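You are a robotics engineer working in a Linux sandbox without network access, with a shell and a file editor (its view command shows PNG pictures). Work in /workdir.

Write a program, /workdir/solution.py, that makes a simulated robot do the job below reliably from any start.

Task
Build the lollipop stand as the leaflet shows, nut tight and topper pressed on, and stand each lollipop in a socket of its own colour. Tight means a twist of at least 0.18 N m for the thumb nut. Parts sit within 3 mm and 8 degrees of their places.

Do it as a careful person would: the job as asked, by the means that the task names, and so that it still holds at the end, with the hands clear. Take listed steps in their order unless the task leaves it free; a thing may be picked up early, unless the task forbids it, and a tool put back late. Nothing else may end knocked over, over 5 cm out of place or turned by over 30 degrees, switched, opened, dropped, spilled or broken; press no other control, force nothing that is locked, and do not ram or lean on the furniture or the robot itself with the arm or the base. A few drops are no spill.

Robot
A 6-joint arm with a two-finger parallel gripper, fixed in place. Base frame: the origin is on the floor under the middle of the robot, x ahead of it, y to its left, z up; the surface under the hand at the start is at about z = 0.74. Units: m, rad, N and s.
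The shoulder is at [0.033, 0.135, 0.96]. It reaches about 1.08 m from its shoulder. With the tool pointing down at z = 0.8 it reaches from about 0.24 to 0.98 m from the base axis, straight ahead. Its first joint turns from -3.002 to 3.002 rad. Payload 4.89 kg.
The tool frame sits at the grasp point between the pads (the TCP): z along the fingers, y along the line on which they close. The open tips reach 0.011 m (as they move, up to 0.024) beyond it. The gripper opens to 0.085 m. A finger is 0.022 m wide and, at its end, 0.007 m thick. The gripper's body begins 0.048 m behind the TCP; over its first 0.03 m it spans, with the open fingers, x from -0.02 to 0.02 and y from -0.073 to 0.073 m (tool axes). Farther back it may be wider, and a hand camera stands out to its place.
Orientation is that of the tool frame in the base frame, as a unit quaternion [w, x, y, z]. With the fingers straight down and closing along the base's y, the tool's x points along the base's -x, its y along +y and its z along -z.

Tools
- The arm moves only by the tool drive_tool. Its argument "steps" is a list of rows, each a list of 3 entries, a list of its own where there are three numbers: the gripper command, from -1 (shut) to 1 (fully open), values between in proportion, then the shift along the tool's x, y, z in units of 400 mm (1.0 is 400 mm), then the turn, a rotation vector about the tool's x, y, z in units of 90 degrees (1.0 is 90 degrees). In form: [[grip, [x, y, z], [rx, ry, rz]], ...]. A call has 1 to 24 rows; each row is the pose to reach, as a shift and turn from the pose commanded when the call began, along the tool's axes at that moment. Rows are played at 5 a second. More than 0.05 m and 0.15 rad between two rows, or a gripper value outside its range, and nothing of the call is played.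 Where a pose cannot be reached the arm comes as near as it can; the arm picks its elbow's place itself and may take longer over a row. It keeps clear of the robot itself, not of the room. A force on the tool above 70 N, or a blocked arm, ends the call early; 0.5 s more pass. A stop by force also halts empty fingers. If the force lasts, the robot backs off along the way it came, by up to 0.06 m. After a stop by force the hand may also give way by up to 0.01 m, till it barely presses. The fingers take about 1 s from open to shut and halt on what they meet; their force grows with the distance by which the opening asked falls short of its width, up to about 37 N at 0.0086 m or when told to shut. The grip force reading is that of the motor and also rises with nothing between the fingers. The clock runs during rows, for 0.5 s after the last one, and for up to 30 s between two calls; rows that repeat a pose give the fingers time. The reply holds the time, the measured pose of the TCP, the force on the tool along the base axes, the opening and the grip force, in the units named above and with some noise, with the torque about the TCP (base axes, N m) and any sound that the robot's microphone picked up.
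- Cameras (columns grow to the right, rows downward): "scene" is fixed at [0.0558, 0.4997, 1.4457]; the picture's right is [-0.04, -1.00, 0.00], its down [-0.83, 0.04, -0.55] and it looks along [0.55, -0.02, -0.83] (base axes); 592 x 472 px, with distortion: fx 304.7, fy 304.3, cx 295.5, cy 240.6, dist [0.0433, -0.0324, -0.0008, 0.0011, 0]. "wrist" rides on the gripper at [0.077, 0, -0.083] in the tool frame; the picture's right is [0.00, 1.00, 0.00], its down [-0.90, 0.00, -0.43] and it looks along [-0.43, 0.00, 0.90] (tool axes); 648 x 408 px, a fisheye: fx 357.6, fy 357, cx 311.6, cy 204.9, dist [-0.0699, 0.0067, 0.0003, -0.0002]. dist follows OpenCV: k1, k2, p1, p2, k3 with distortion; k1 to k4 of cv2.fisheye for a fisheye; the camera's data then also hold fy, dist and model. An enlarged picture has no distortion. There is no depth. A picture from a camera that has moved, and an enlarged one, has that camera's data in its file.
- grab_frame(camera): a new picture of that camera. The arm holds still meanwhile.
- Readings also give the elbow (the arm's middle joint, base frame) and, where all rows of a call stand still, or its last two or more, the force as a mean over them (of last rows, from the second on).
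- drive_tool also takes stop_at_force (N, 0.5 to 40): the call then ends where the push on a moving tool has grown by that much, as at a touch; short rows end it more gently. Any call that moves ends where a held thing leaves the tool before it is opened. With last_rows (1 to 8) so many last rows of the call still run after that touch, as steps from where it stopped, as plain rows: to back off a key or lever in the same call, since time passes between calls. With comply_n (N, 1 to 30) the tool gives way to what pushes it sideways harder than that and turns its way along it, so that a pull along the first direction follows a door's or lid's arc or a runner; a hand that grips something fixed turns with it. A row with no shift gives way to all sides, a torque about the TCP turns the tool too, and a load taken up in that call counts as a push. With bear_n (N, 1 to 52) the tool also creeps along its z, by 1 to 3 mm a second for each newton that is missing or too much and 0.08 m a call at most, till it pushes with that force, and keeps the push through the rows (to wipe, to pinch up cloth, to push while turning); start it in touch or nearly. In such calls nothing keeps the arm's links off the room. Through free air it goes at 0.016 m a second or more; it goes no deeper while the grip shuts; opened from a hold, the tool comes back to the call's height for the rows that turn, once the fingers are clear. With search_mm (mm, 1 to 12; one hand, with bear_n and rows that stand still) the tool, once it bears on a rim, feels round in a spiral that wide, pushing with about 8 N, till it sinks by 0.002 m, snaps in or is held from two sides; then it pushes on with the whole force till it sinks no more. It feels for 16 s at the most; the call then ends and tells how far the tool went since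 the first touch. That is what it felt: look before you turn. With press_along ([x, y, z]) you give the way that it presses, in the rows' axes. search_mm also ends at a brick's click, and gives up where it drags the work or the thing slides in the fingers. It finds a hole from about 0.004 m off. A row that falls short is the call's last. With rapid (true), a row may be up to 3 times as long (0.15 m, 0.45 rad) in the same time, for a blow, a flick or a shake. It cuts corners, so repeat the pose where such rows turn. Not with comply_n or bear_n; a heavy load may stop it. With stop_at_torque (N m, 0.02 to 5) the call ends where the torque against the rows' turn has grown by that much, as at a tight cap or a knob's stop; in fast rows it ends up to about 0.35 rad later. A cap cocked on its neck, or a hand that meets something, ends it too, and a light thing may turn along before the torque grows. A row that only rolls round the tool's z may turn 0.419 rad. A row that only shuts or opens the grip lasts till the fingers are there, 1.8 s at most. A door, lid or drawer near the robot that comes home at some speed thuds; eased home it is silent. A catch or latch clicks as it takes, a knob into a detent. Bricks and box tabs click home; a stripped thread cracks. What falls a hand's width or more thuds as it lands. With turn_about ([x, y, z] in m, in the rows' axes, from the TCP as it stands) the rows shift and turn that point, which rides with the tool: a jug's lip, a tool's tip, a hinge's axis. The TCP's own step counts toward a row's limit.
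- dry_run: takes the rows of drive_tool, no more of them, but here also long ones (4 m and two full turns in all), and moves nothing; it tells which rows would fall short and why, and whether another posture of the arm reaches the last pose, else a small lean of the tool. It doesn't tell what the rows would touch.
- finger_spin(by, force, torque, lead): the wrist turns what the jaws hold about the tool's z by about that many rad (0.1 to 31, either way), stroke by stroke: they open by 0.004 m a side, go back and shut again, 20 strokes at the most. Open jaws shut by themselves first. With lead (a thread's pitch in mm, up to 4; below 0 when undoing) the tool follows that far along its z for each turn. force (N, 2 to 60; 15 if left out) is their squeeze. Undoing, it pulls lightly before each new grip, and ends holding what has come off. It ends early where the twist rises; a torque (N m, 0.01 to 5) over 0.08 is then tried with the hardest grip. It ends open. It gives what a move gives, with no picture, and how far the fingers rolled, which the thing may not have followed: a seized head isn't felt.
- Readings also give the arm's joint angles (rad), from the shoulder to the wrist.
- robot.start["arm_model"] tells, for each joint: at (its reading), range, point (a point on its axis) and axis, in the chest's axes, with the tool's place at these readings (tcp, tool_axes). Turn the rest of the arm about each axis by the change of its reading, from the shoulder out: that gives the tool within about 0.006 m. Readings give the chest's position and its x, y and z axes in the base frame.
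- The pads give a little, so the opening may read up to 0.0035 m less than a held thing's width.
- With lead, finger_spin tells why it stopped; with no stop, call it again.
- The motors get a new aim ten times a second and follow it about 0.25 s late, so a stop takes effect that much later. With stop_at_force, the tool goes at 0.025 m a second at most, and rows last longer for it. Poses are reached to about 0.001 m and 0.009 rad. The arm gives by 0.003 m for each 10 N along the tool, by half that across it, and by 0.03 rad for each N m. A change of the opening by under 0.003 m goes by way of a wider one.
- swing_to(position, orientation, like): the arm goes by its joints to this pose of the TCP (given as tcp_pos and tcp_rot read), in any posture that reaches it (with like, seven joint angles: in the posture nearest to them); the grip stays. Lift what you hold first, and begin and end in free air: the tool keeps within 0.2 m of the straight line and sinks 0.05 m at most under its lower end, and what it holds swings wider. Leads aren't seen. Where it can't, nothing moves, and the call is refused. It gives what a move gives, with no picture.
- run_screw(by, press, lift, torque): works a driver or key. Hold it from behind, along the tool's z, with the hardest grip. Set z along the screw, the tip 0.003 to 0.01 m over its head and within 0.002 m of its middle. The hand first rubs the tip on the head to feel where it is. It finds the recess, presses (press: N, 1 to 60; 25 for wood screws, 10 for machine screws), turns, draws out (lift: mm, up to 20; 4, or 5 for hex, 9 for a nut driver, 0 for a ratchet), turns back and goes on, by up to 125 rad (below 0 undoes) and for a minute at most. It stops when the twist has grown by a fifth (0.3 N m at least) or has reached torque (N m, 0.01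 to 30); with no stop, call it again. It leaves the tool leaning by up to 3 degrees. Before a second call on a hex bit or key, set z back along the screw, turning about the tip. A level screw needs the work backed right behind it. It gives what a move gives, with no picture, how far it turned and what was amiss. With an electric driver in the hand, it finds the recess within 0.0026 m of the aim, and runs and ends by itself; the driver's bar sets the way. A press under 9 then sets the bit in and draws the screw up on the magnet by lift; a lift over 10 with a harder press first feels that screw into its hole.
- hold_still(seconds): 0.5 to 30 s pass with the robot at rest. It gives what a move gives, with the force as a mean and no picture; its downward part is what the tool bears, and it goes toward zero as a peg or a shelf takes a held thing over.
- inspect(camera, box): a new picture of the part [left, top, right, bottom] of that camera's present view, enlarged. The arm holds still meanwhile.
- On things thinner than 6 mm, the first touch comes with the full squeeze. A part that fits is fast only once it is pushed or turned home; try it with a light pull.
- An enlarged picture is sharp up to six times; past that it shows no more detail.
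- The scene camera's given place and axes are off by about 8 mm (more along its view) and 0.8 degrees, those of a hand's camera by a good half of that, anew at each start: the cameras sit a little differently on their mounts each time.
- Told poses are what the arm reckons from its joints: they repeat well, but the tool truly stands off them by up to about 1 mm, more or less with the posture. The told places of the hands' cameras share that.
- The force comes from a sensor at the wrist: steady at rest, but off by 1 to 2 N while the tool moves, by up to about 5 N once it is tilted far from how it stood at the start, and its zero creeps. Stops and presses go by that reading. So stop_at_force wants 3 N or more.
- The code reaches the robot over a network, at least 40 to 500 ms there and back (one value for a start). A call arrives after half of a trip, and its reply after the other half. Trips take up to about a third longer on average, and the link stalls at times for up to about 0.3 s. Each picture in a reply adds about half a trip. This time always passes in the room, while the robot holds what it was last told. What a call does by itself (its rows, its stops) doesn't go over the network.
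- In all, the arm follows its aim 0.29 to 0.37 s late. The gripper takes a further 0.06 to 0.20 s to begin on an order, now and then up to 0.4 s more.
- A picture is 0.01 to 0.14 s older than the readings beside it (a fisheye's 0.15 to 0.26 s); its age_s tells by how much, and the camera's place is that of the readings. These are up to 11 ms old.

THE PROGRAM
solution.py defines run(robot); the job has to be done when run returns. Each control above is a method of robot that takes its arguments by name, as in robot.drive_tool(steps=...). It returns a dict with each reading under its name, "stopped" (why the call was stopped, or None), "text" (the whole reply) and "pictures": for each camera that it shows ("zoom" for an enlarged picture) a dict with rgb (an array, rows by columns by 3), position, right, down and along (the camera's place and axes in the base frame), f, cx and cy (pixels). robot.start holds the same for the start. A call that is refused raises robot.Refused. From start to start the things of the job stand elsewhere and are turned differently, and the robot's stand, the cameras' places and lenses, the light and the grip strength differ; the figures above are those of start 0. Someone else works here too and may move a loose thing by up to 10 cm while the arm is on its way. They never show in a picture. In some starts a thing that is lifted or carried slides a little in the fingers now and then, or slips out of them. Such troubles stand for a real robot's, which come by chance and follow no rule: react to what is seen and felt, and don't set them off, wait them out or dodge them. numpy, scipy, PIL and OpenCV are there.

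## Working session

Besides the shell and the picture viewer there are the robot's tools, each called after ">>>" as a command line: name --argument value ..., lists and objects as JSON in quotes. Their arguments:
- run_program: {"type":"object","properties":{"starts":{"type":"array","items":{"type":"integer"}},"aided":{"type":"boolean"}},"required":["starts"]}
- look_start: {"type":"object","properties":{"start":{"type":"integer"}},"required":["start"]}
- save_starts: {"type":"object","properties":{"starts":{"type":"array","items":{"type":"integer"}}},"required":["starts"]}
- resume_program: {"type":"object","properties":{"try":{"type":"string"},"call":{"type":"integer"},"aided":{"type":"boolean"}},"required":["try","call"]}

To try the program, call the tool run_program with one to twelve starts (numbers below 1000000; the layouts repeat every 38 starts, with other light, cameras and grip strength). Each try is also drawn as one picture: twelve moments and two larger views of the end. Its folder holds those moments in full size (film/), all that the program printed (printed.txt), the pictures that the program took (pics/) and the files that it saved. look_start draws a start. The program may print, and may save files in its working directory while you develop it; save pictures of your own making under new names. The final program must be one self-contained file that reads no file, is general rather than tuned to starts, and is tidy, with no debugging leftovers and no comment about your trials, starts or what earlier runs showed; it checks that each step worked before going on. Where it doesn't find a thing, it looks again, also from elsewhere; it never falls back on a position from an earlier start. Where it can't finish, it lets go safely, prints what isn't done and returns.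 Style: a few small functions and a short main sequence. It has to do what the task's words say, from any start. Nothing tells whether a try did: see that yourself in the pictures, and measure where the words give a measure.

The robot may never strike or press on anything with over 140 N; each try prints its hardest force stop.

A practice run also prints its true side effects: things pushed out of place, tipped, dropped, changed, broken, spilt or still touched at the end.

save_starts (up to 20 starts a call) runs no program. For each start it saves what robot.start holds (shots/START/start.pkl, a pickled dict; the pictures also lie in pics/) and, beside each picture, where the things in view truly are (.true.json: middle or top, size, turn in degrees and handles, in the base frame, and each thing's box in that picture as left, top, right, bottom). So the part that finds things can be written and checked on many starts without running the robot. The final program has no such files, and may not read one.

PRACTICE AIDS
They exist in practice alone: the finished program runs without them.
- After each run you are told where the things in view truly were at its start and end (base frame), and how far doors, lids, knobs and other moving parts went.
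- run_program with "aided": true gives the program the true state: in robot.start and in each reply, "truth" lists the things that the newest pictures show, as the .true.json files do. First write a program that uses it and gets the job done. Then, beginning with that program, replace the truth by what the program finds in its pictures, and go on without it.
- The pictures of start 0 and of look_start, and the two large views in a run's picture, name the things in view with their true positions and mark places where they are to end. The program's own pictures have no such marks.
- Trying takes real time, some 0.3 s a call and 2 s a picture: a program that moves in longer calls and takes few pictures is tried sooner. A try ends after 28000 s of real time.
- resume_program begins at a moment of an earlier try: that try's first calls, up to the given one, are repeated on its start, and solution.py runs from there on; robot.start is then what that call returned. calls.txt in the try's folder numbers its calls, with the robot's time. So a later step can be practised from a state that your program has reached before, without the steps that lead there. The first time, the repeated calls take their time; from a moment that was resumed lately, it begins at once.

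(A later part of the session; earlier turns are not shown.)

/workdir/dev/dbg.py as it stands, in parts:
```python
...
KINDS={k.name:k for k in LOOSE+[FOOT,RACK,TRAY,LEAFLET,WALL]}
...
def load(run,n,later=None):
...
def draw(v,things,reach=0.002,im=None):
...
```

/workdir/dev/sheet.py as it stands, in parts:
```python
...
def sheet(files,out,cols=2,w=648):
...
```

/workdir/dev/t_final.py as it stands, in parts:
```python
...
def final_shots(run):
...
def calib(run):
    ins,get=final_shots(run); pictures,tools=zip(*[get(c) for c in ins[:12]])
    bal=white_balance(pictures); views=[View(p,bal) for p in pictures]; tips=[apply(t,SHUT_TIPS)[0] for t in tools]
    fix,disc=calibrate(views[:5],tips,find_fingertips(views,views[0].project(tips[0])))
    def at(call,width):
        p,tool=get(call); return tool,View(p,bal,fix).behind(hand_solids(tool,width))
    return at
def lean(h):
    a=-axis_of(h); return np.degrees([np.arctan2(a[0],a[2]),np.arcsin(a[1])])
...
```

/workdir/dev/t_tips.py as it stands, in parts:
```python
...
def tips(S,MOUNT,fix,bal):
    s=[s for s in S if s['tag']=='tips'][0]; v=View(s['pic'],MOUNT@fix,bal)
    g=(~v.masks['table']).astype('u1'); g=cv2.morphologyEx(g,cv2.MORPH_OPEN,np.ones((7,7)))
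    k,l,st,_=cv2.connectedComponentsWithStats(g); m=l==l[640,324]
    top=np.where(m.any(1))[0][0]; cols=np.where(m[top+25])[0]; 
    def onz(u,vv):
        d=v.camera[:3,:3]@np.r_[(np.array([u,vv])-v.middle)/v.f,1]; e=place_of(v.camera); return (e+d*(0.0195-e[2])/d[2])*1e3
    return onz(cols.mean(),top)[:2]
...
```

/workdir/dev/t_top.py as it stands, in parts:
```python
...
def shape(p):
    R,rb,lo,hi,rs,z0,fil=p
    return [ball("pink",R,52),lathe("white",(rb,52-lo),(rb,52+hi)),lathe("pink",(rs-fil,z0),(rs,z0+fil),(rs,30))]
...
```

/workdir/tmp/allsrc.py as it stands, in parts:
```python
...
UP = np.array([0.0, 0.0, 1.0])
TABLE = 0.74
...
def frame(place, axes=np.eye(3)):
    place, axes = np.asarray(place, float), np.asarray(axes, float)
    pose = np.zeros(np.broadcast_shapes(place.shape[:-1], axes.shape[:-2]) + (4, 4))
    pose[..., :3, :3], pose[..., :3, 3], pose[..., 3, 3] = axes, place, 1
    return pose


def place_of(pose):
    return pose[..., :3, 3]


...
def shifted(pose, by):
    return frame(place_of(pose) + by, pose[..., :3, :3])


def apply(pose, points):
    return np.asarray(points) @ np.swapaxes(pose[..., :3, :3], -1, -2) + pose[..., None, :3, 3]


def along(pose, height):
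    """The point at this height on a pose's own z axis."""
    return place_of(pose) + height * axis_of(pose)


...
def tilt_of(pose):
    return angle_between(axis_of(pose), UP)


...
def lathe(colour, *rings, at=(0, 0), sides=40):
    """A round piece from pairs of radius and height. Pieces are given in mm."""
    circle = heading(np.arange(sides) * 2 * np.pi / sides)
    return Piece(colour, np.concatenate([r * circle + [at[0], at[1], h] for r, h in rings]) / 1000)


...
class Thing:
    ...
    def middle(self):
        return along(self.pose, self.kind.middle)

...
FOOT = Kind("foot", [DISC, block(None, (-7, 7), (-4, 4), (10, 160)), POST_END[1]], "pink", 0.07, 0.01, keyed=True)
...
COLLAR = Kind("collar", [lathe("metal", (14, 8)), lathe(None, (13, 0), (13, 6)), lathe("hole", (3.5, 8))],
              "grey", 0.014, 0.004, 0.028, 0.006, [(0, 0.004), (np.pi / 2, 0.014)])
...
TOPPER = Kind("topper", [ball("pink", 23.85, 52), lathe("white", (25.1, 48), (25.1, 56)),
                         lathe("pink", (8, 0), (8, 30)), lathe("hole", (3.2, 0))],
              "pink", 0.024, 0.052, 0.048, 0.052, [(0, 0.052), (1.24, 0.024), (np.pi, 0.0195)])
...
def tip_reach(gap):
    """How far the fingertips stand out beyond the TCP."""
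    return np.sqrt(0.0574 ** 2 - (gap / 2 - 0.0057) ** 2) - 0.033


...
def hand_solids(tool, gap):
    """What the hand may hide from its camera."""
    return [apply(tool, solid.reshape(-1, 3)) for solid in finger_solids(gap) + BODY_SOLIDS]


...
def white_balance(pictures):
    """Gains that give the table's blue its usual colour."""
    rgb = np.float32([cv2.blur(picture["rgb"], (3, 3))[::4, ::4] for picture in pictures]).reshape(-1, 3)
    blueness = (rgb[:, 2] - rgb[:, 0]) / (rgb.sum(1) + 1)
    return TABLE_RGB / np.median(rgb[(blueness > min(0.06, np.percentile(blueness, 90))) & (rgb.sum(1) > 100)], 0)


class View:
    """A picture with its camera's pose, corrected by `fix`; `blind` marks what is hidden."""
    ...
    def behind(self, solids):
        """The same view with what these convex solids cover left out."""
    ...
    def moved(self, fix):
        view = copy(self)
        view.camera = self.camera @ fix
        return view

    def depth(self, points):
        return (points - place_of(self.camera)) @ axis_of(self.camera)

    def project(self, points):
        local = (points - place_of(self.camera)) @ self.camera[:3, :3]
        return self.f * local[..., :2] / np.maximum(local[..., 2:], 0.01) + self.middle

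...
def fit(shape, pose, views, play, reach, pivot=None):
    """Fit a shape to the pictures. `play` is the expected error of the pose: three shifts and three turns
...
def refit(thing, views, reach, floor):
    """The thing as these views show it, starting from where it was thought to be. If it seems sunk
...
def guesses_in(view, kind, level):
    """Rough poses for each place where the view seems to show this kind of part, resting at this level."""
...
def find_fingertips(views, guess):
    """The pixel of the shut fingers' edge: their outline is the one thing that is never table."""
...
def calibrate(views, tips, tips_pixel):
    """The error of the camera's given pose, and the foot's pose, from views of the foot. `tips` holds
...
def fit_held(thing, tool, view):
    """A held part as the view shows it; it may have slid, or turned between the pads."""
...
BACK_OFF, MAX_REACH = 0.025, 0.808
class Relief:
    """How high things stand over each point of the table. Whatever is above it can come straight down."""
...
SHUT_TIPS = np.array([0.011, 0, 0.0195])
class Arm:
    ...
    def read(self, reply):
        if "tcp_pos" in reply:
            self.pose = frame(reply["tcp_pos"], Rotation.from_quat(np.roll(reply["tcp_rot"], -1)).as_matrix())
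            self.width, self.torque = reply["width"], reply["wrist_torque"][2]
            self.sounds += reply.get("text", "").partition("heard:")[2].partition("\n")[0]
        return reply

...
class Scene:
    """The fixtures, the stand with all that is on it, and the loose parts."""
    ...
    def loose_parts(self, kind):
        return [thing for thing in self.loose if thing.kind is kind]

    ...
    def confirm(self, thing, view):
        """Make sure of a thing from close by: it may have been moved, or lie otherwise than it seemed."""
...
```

View /workdir/tmp/a.png

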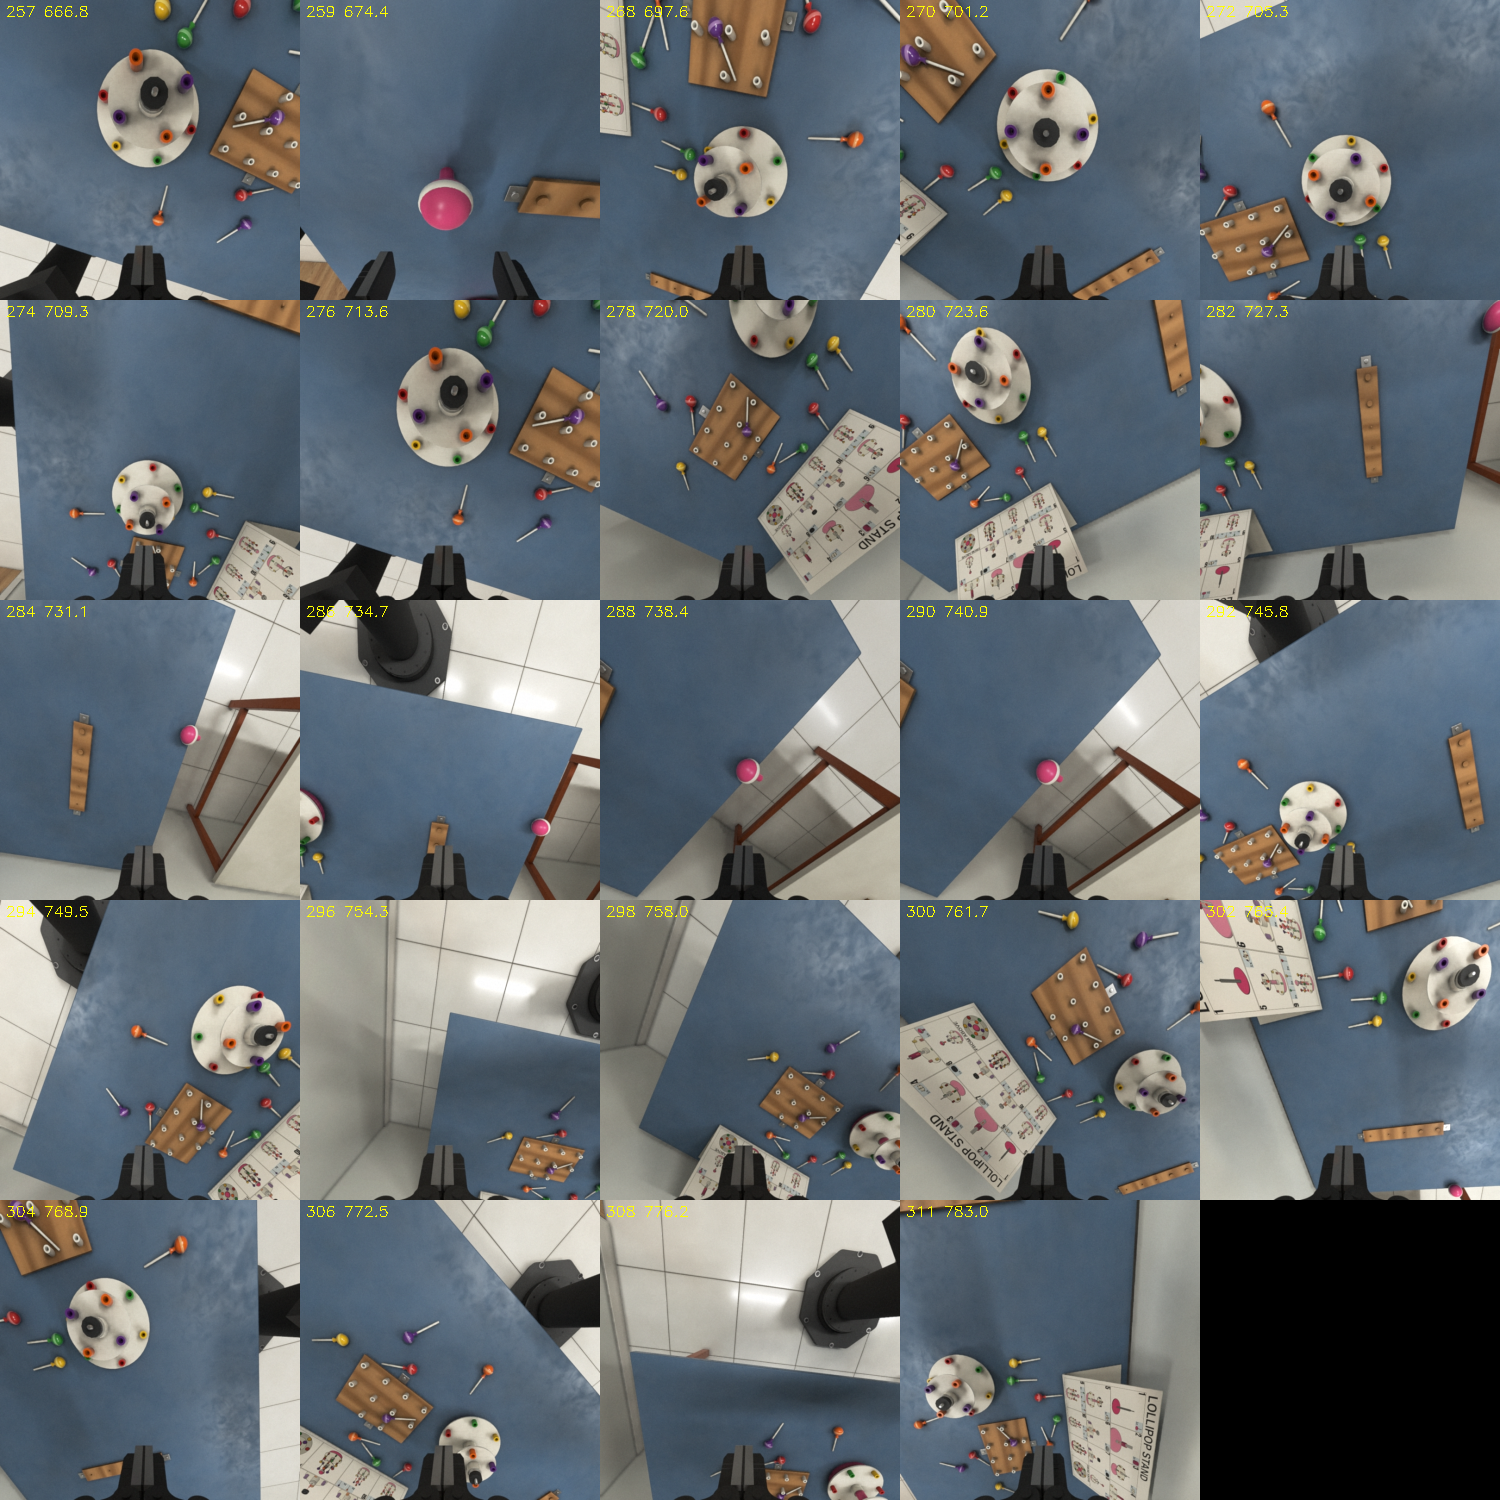

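View /workdir/tmp/b.png

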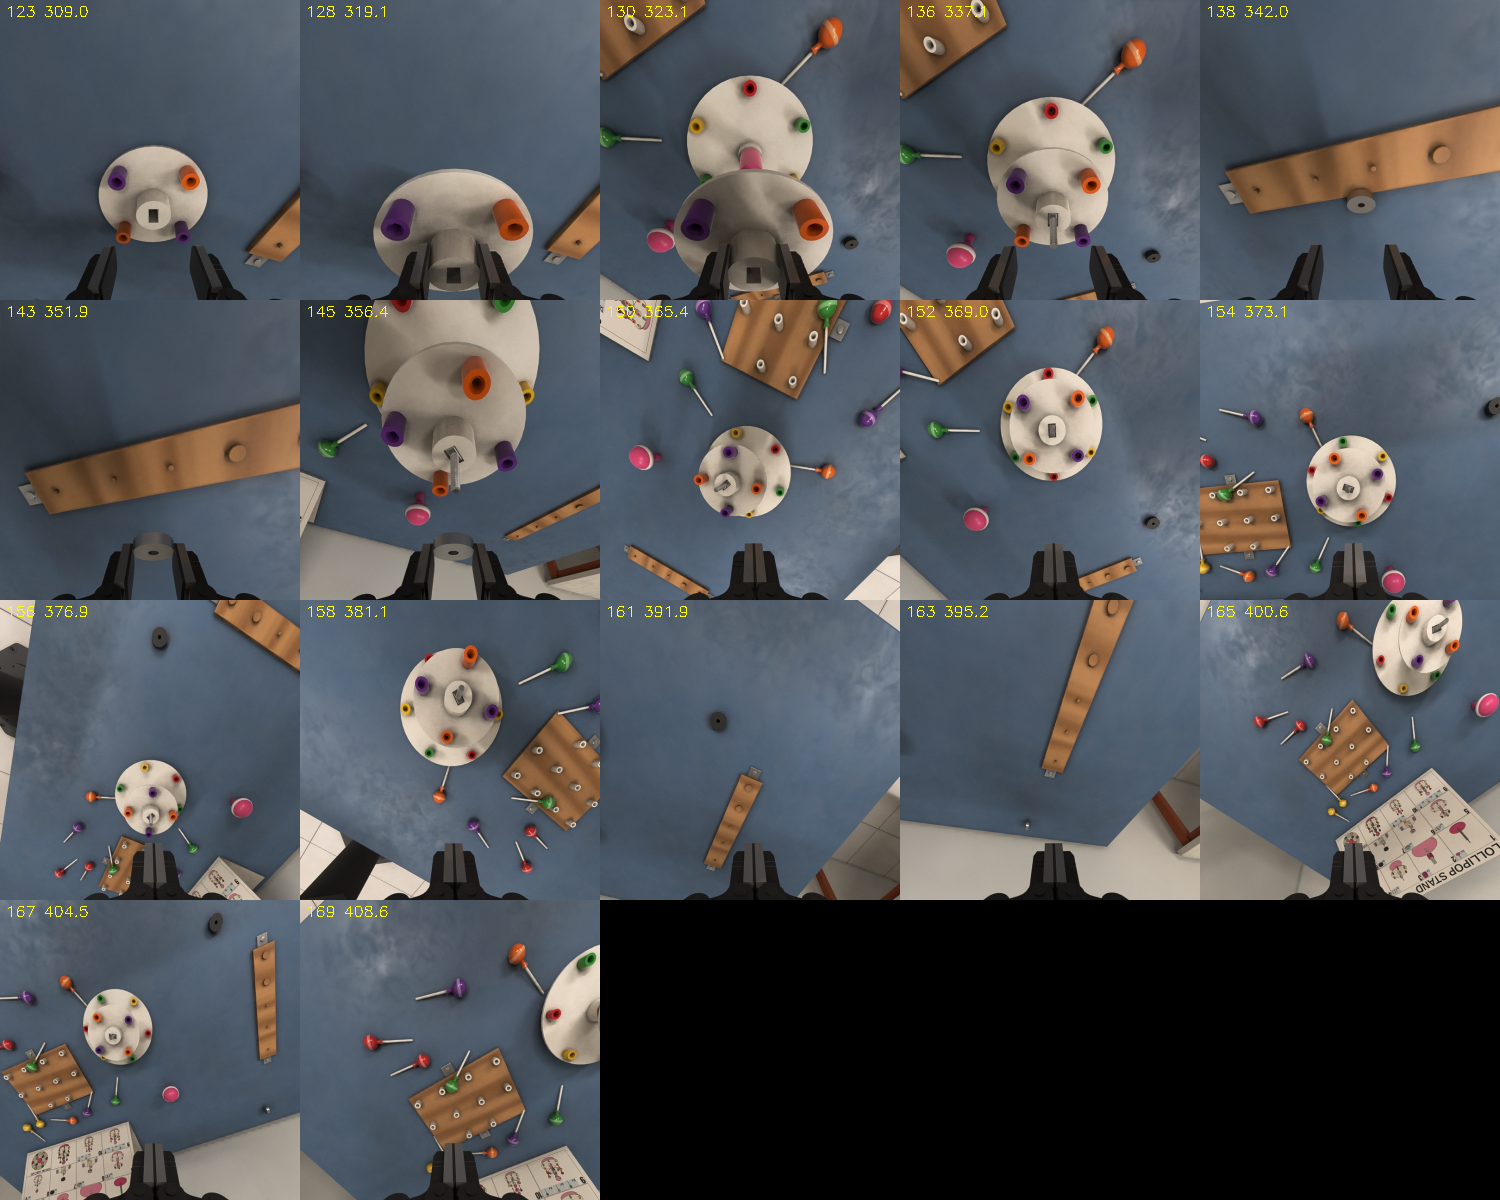

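>>> save_starts --starts '[3824,3829]'

```text
shots/3824: start.pkl, pics/000_scene.true.json, pics/000_wrist.true.json
shots/3829: start.pkl, pics/000_scene.true.json, pics/000_wrist.true.json
```

```bash
cd /workdir/dev; sed -n '257,268p' ../runs/046_start3824/calls.txt | tr '\n' ';'; echo; sed -n '136,150p' ../runs/046_start3829/calls.txt | tr '\n' ';'; echo; cat > t_f3.py <<'E'
from t_final import *
at=calib('046_start3824'); floor=Relief([]); ims=[]
for c in (259,284,286,288):
    tool,v=at(c,0.066 if c==259 else 0)
    ts=[refit(Thing(TOPPER,p),[v],0.005+TOPPER.radius/10,floor) for p in guesses_in(v,TOPPER,TABLE)]
    print(c,[((t.middle*1e3).round(),round(np.degrees(tilt_of(t.pose))),round(t.score,2)) for t in ts],'tool',place_of(tool)*1e3,round(180-np.degrees(tilt_of(tool))))
    if ts and c in(259,288):
        t=max(ts,key=lambda t:t.score); im=draw(v,[t]); x,y=v.project(t.middle).astype(int); r=110 if c==259 else 60; ims.append(cv2.resize(im[max(y-r,0):y+r,x-r:x+r],(500,500),interpolation=cv2.INTER_CUBIC))
at=calib('046_start3829')
for c in (138,143,145):
    tool,v=at(c,0.046 if c==138 else 0.028); im=np.clip(v.rgb*(110/v.level),0,255).astype('u1')[:,:,::-1].copy()
    if c==138:
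        ts=[refit(Thing(COLLAR,p),[v],0.0064,floor) for p in guesses_in(v,COLLAR,TABLE)]; t=max(ts,key=lambda t:t.score); hold=inv(shifted(tool,-.045*UP)@frame(BACK_OFF*UP))@t.pose
        print([((t.middle*1e3).round(),round(np.degrees(tilt_of(t.pose))),round(t.score,2)) for t in ts],round(180-np.degrees(tilt_of(tool))))
    else:
        t=fit_held(Thing(COLLAR,tool@hold),tool,v); hold=inv(tool)@t.pose
    print(c,lean(hold),along(hold,.004)*1e3,t.score,tip_reach(.028))
    x,y=v.project(t.middle).astype(int); r=70; ims.append(cv2.resize(draw(v,[t])[y-r:y+r,x-r:x+r],(500,500),interpolation=cv2.INTER_CUBIC))
sheet(ims,'/workdir/tmp/a.png',3,450)
E
python3 t_f3.py
```

```text
257 666.8 s inspect;258 674.1 s drive_tool;259 674.4 s inspect;260 676.3 s drive_tool;261 680.9 s drive_tool;262 683.4 s drive_tool;263 685.6 s drive_tool;264 687.8 s drive_tool;265 689.1 s drive_tool;266 694.1 s drive_tool;267 697.3 s drive_tool;268 697.6 s inspect;
136 337.1 s inspect;137 341.7 s drive_tool;138 342.0 s inspect;139 343.8 s drive_tool;140 348.4 s drive_tool;141 350.1 s drive_tool;142 351.6 s drive_tool;143 351.9 s inspect;144 356.1 s drive_tool;145 356.4 s inspect;146 357.9 s drive_tool;147 359.9 s drive_tool;148 361.2 s drive_tool;149 365.1 s drive_tool;150 365.4 s inspect;
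259 [(array([116., 569., 792.]), 0, 0.92), (array([140., 550., 764.]), 71, 0.24), (array([127., 558., 776.]), 166, 0.01)] tool [107.5 576.5 871.7] 20
284 [(array([-31., 782., 792.]), 0, 0.12), (array([-37., 790., 764.]), 71, 0.47), (array([-34., 788., 760.]), 173, 0.45)] tool [  89.4  735.4 1239.6] 6
286 [(array([-30., 768., 792.]), 0, 0.38), (array([-37., 794., 764.]), 71, 0.51), (array([-37., 793., 760.]), 175, 0.37)] tool [  80.7  494.4 1149.5] 0
288 [(array([-39., 782., 792.]), 2, 0.24), (array([-37., 791., 764.]), 71, 0.5), (array([-36., 791., 760.]), 179, 0.47)] tool [ -31.9  756.5 1059.8] 7
[(array([279., 893., 744.]), 22, 1.0), (array([399., 962., 744.]), 0, 0.13), (array([282., 888., 754.]), 90, 0.16), (array([395., 956., 754.]), 90, 0.24)] 10
138 [28.7  0.9] [ 4.6  3.8 27.5] 1.0 0.023796742864357984
143 [28.6  1.3] [ 1.4  1.2 29.3] 0.7454545454545455 0.023796742864357984
145 [28.6  1.2] [ 1.4  0.4 29.3] 0.9272727272727272 0.023796742864357984
```

View /workdir/tmp/a.png

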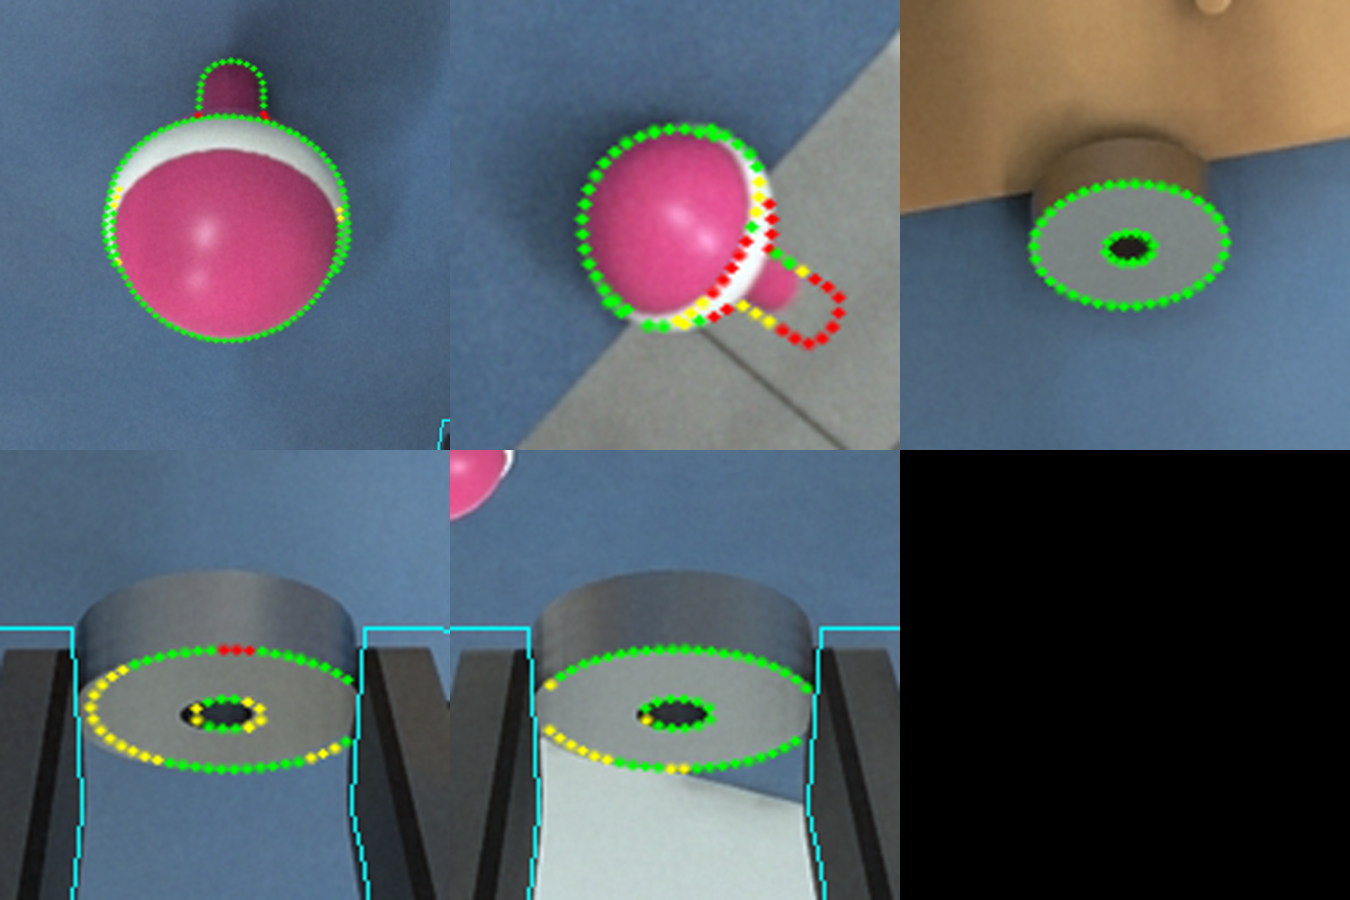

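```bash
cd /workdir/dev; cat > t_f4.py <<'E'
from t_final import *
import re
def free(K,pose,v,shape=None):
    p,s=fit(shape or K.shape,pose,[v],(0.01,0.01,0.01,0.002,0.002,1e-6),0.002,frame(along(pose,K.middle),pose[:3,:3])); return (along(p,K.middle)-along(pose,K.middle))[2]*1e3
out={}
for d in sorted(glob.glob('/workdir/runs/0[34][27]_start*')):
    r=d.split('/')[-1]
    if r[:3] not in('037','042'): continue
    for m in re.finditer(r'#(\d+) confirm (collar|thumb nut|short sleeve) s (1.00|0.9\d).*tilt 0',open(d+'/log.txt').read()):
        arm,sc,v=load(r,int(m[1])); K=KINDS[m[2]]; t=refit(sc.loose_parts(K)[0],[v],.008,sc.floor)
        if v.depth(t.middle)>.22 or t.middle[2]-K.middle>.742: continue
        pose=t.pose.copy(); out.setdefault(K.name,[]).append(free(K,pose,v))
        if K is COLLAR:
            for R in(13.7,13.5): out.setdefault(R,[]).append(free(K,pose,v,[lathe("metal",(R,8))]+K.shape[1:]))
for k,v in out.items(): print(k,len(v),np.percentile(v,[0,20,50,80,100]))
ins,get=final_shots('046_start3829'); pictures,tools=zip(*[get(c) for c in ins[:12]])
bal=white_balance(pictures); views=[View(p,bal) for p in pictures]; tips=[apply(t,SHUT_TIPS)[0] for t in tools]
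fix,disc=calibrate(views[:5],tips,find_fingertips(views,views[0].project(tips[0])))
sc=Scene([v.moved(fix).behind(hand_solids(t,0)) for v,t in zip(views,tools)],Thing(FOOT,disc)); at=calib('046_start3829')
t=sc.loose_parts(COLLAR)[0]; print('survey',t.middle*1e3,np.degrees(tilt_of(t.pose)),t.score)
tool,v=at(138,.046); sc.confirm(t,v); print('confirm',t.middle*1e3,np.degrees(tilt_of(t.pose)),'free',free(COLLAR,t.pose,v))
tool,v=at(143,.028); g=shifted(tool,-.07*UP); hold=inv(g)@t.pose; print('grasp tool',place_of(g)*1e3,'tips z',along(g,tip_reach(.028))[2]*1e3,lean(hold),along(hold,.004)*1e3)
for c in(143,145):
    tool,v=at(c,.028); s=fit_held(Thing(COLLAR,tool@hold),tool,v); hold=inv(tool)@s.pose; print(c,lean(hold),along(hold,.004)*1e3,s.score,'bottom z',s.pose[2,3]*1e3,'tool tilt',180-np.degrees(tilt_of(tool)))
E
python3 t_f4.py; grep -h -A1 -B0 "grasp" ../runs/042_*/log.txt | grep -B1 "w 2[78]\.[0-9]$" | grep hold | head -8 | cut -c14-150
```

```text
short sleeve 15 [-0.7 -0.1 -0.   0.   0.1]
collar 17 [-0.2  0.2  0.5  0.8  1.8]
13.7 17 [3.3 3.5 3.9 4.2 5.4]
13.5 17 [5.3 5.8 6.2 6.5 7.9]
thumb nut 11 [-0.5  0.2  0.2  0.6  0.9]
survey [282.1 893.6 744. ] 0.0051494230544163674 0.92
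confirm [280.4 890.7 747.8] 23.15465731664618 free 0.6291873779122881
grasp tool [277.2 890.1 773.9] tips z 750.3504849187086 [28.8  0.1] [ 4.1 -0.2 25.9]
143 [29.2 -0.1] [ 3.9 -0.2 25.8] 0.9074074074074074 bottom z 814.331445559251 tool tilt 8.962547263820824
145 [29.3 -0.2] [ 4.  -0.2 25.7] 0.9814814814814815 bottom z 953.134311991248 tool tilt 30.01482562095518
   #73 hold s [1.0] grip [ 0.6  0.5 21.2] lean [9.9 0.2] tip moved [-0.2  0.6 -0.2] w 27.9
   #32 hold s [1.0] grip [-0.3 -0.1 18.2] lean [0.3 0.3] tip moved [-0.5 -0.4 -0.6] w 27.5
   #31 hold s [1.0] grip [ 0.7  0.  19.2] lean [-0.2  0.3] tip moved [ 0.6 -0.3 -0.1] w 28.1
   #15 hold s [0.73] grip [ 1.9 -0.  15.6] lean [39.9  0. ] tip moved [-0.1  0.1 -0.2] w 27.0
   #29 hold s [0.91] grip [-0.3 -0.1 13.8] lean [30. -0.] tip moved [-0.2 -0.   0.2] w 27.0
   #37 hold s [1.0] grip [ 0.4 -0.4 19. ] lean [-0. -0.] tip moved [-0.1 -0.6 -0.4] w 27.4
   #31 hold s [1.0] grip [ 0.5  0.1 19.1] lean [-0.1 -0.1] tip moved [ 0.3  0.1 -0.1] w 27.5
   #45 hold s [1.0] grip [ 0.1  0.2 19.4] lean [-0.5 -0. ] tip moved [ 0.6 -0.3  0.3] w 27.2
```

```bash
cd /workdir && wc -l dev/src/*.py && md5sum solution.py tmp/final_v10.py dev/tmp/final_v10.py 2>/dev/null
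```

```text
  119 dev/src/00_head.py
  217 dev/src/10_models.py
  197 dev/src/20_vision.py
  272 dev/src/30_detect.py
  253 dev/src/40_plan.py
  115 dev/src/50_arm.py
  255 dev/src/55_scene.py
  497 dev/src/60_job.py
 1925 total
285183788452892e33b4417bc14f9f5f  solution.py
285183788452892e33b4417bc14f9f5f  tmp/final_v10.py
```

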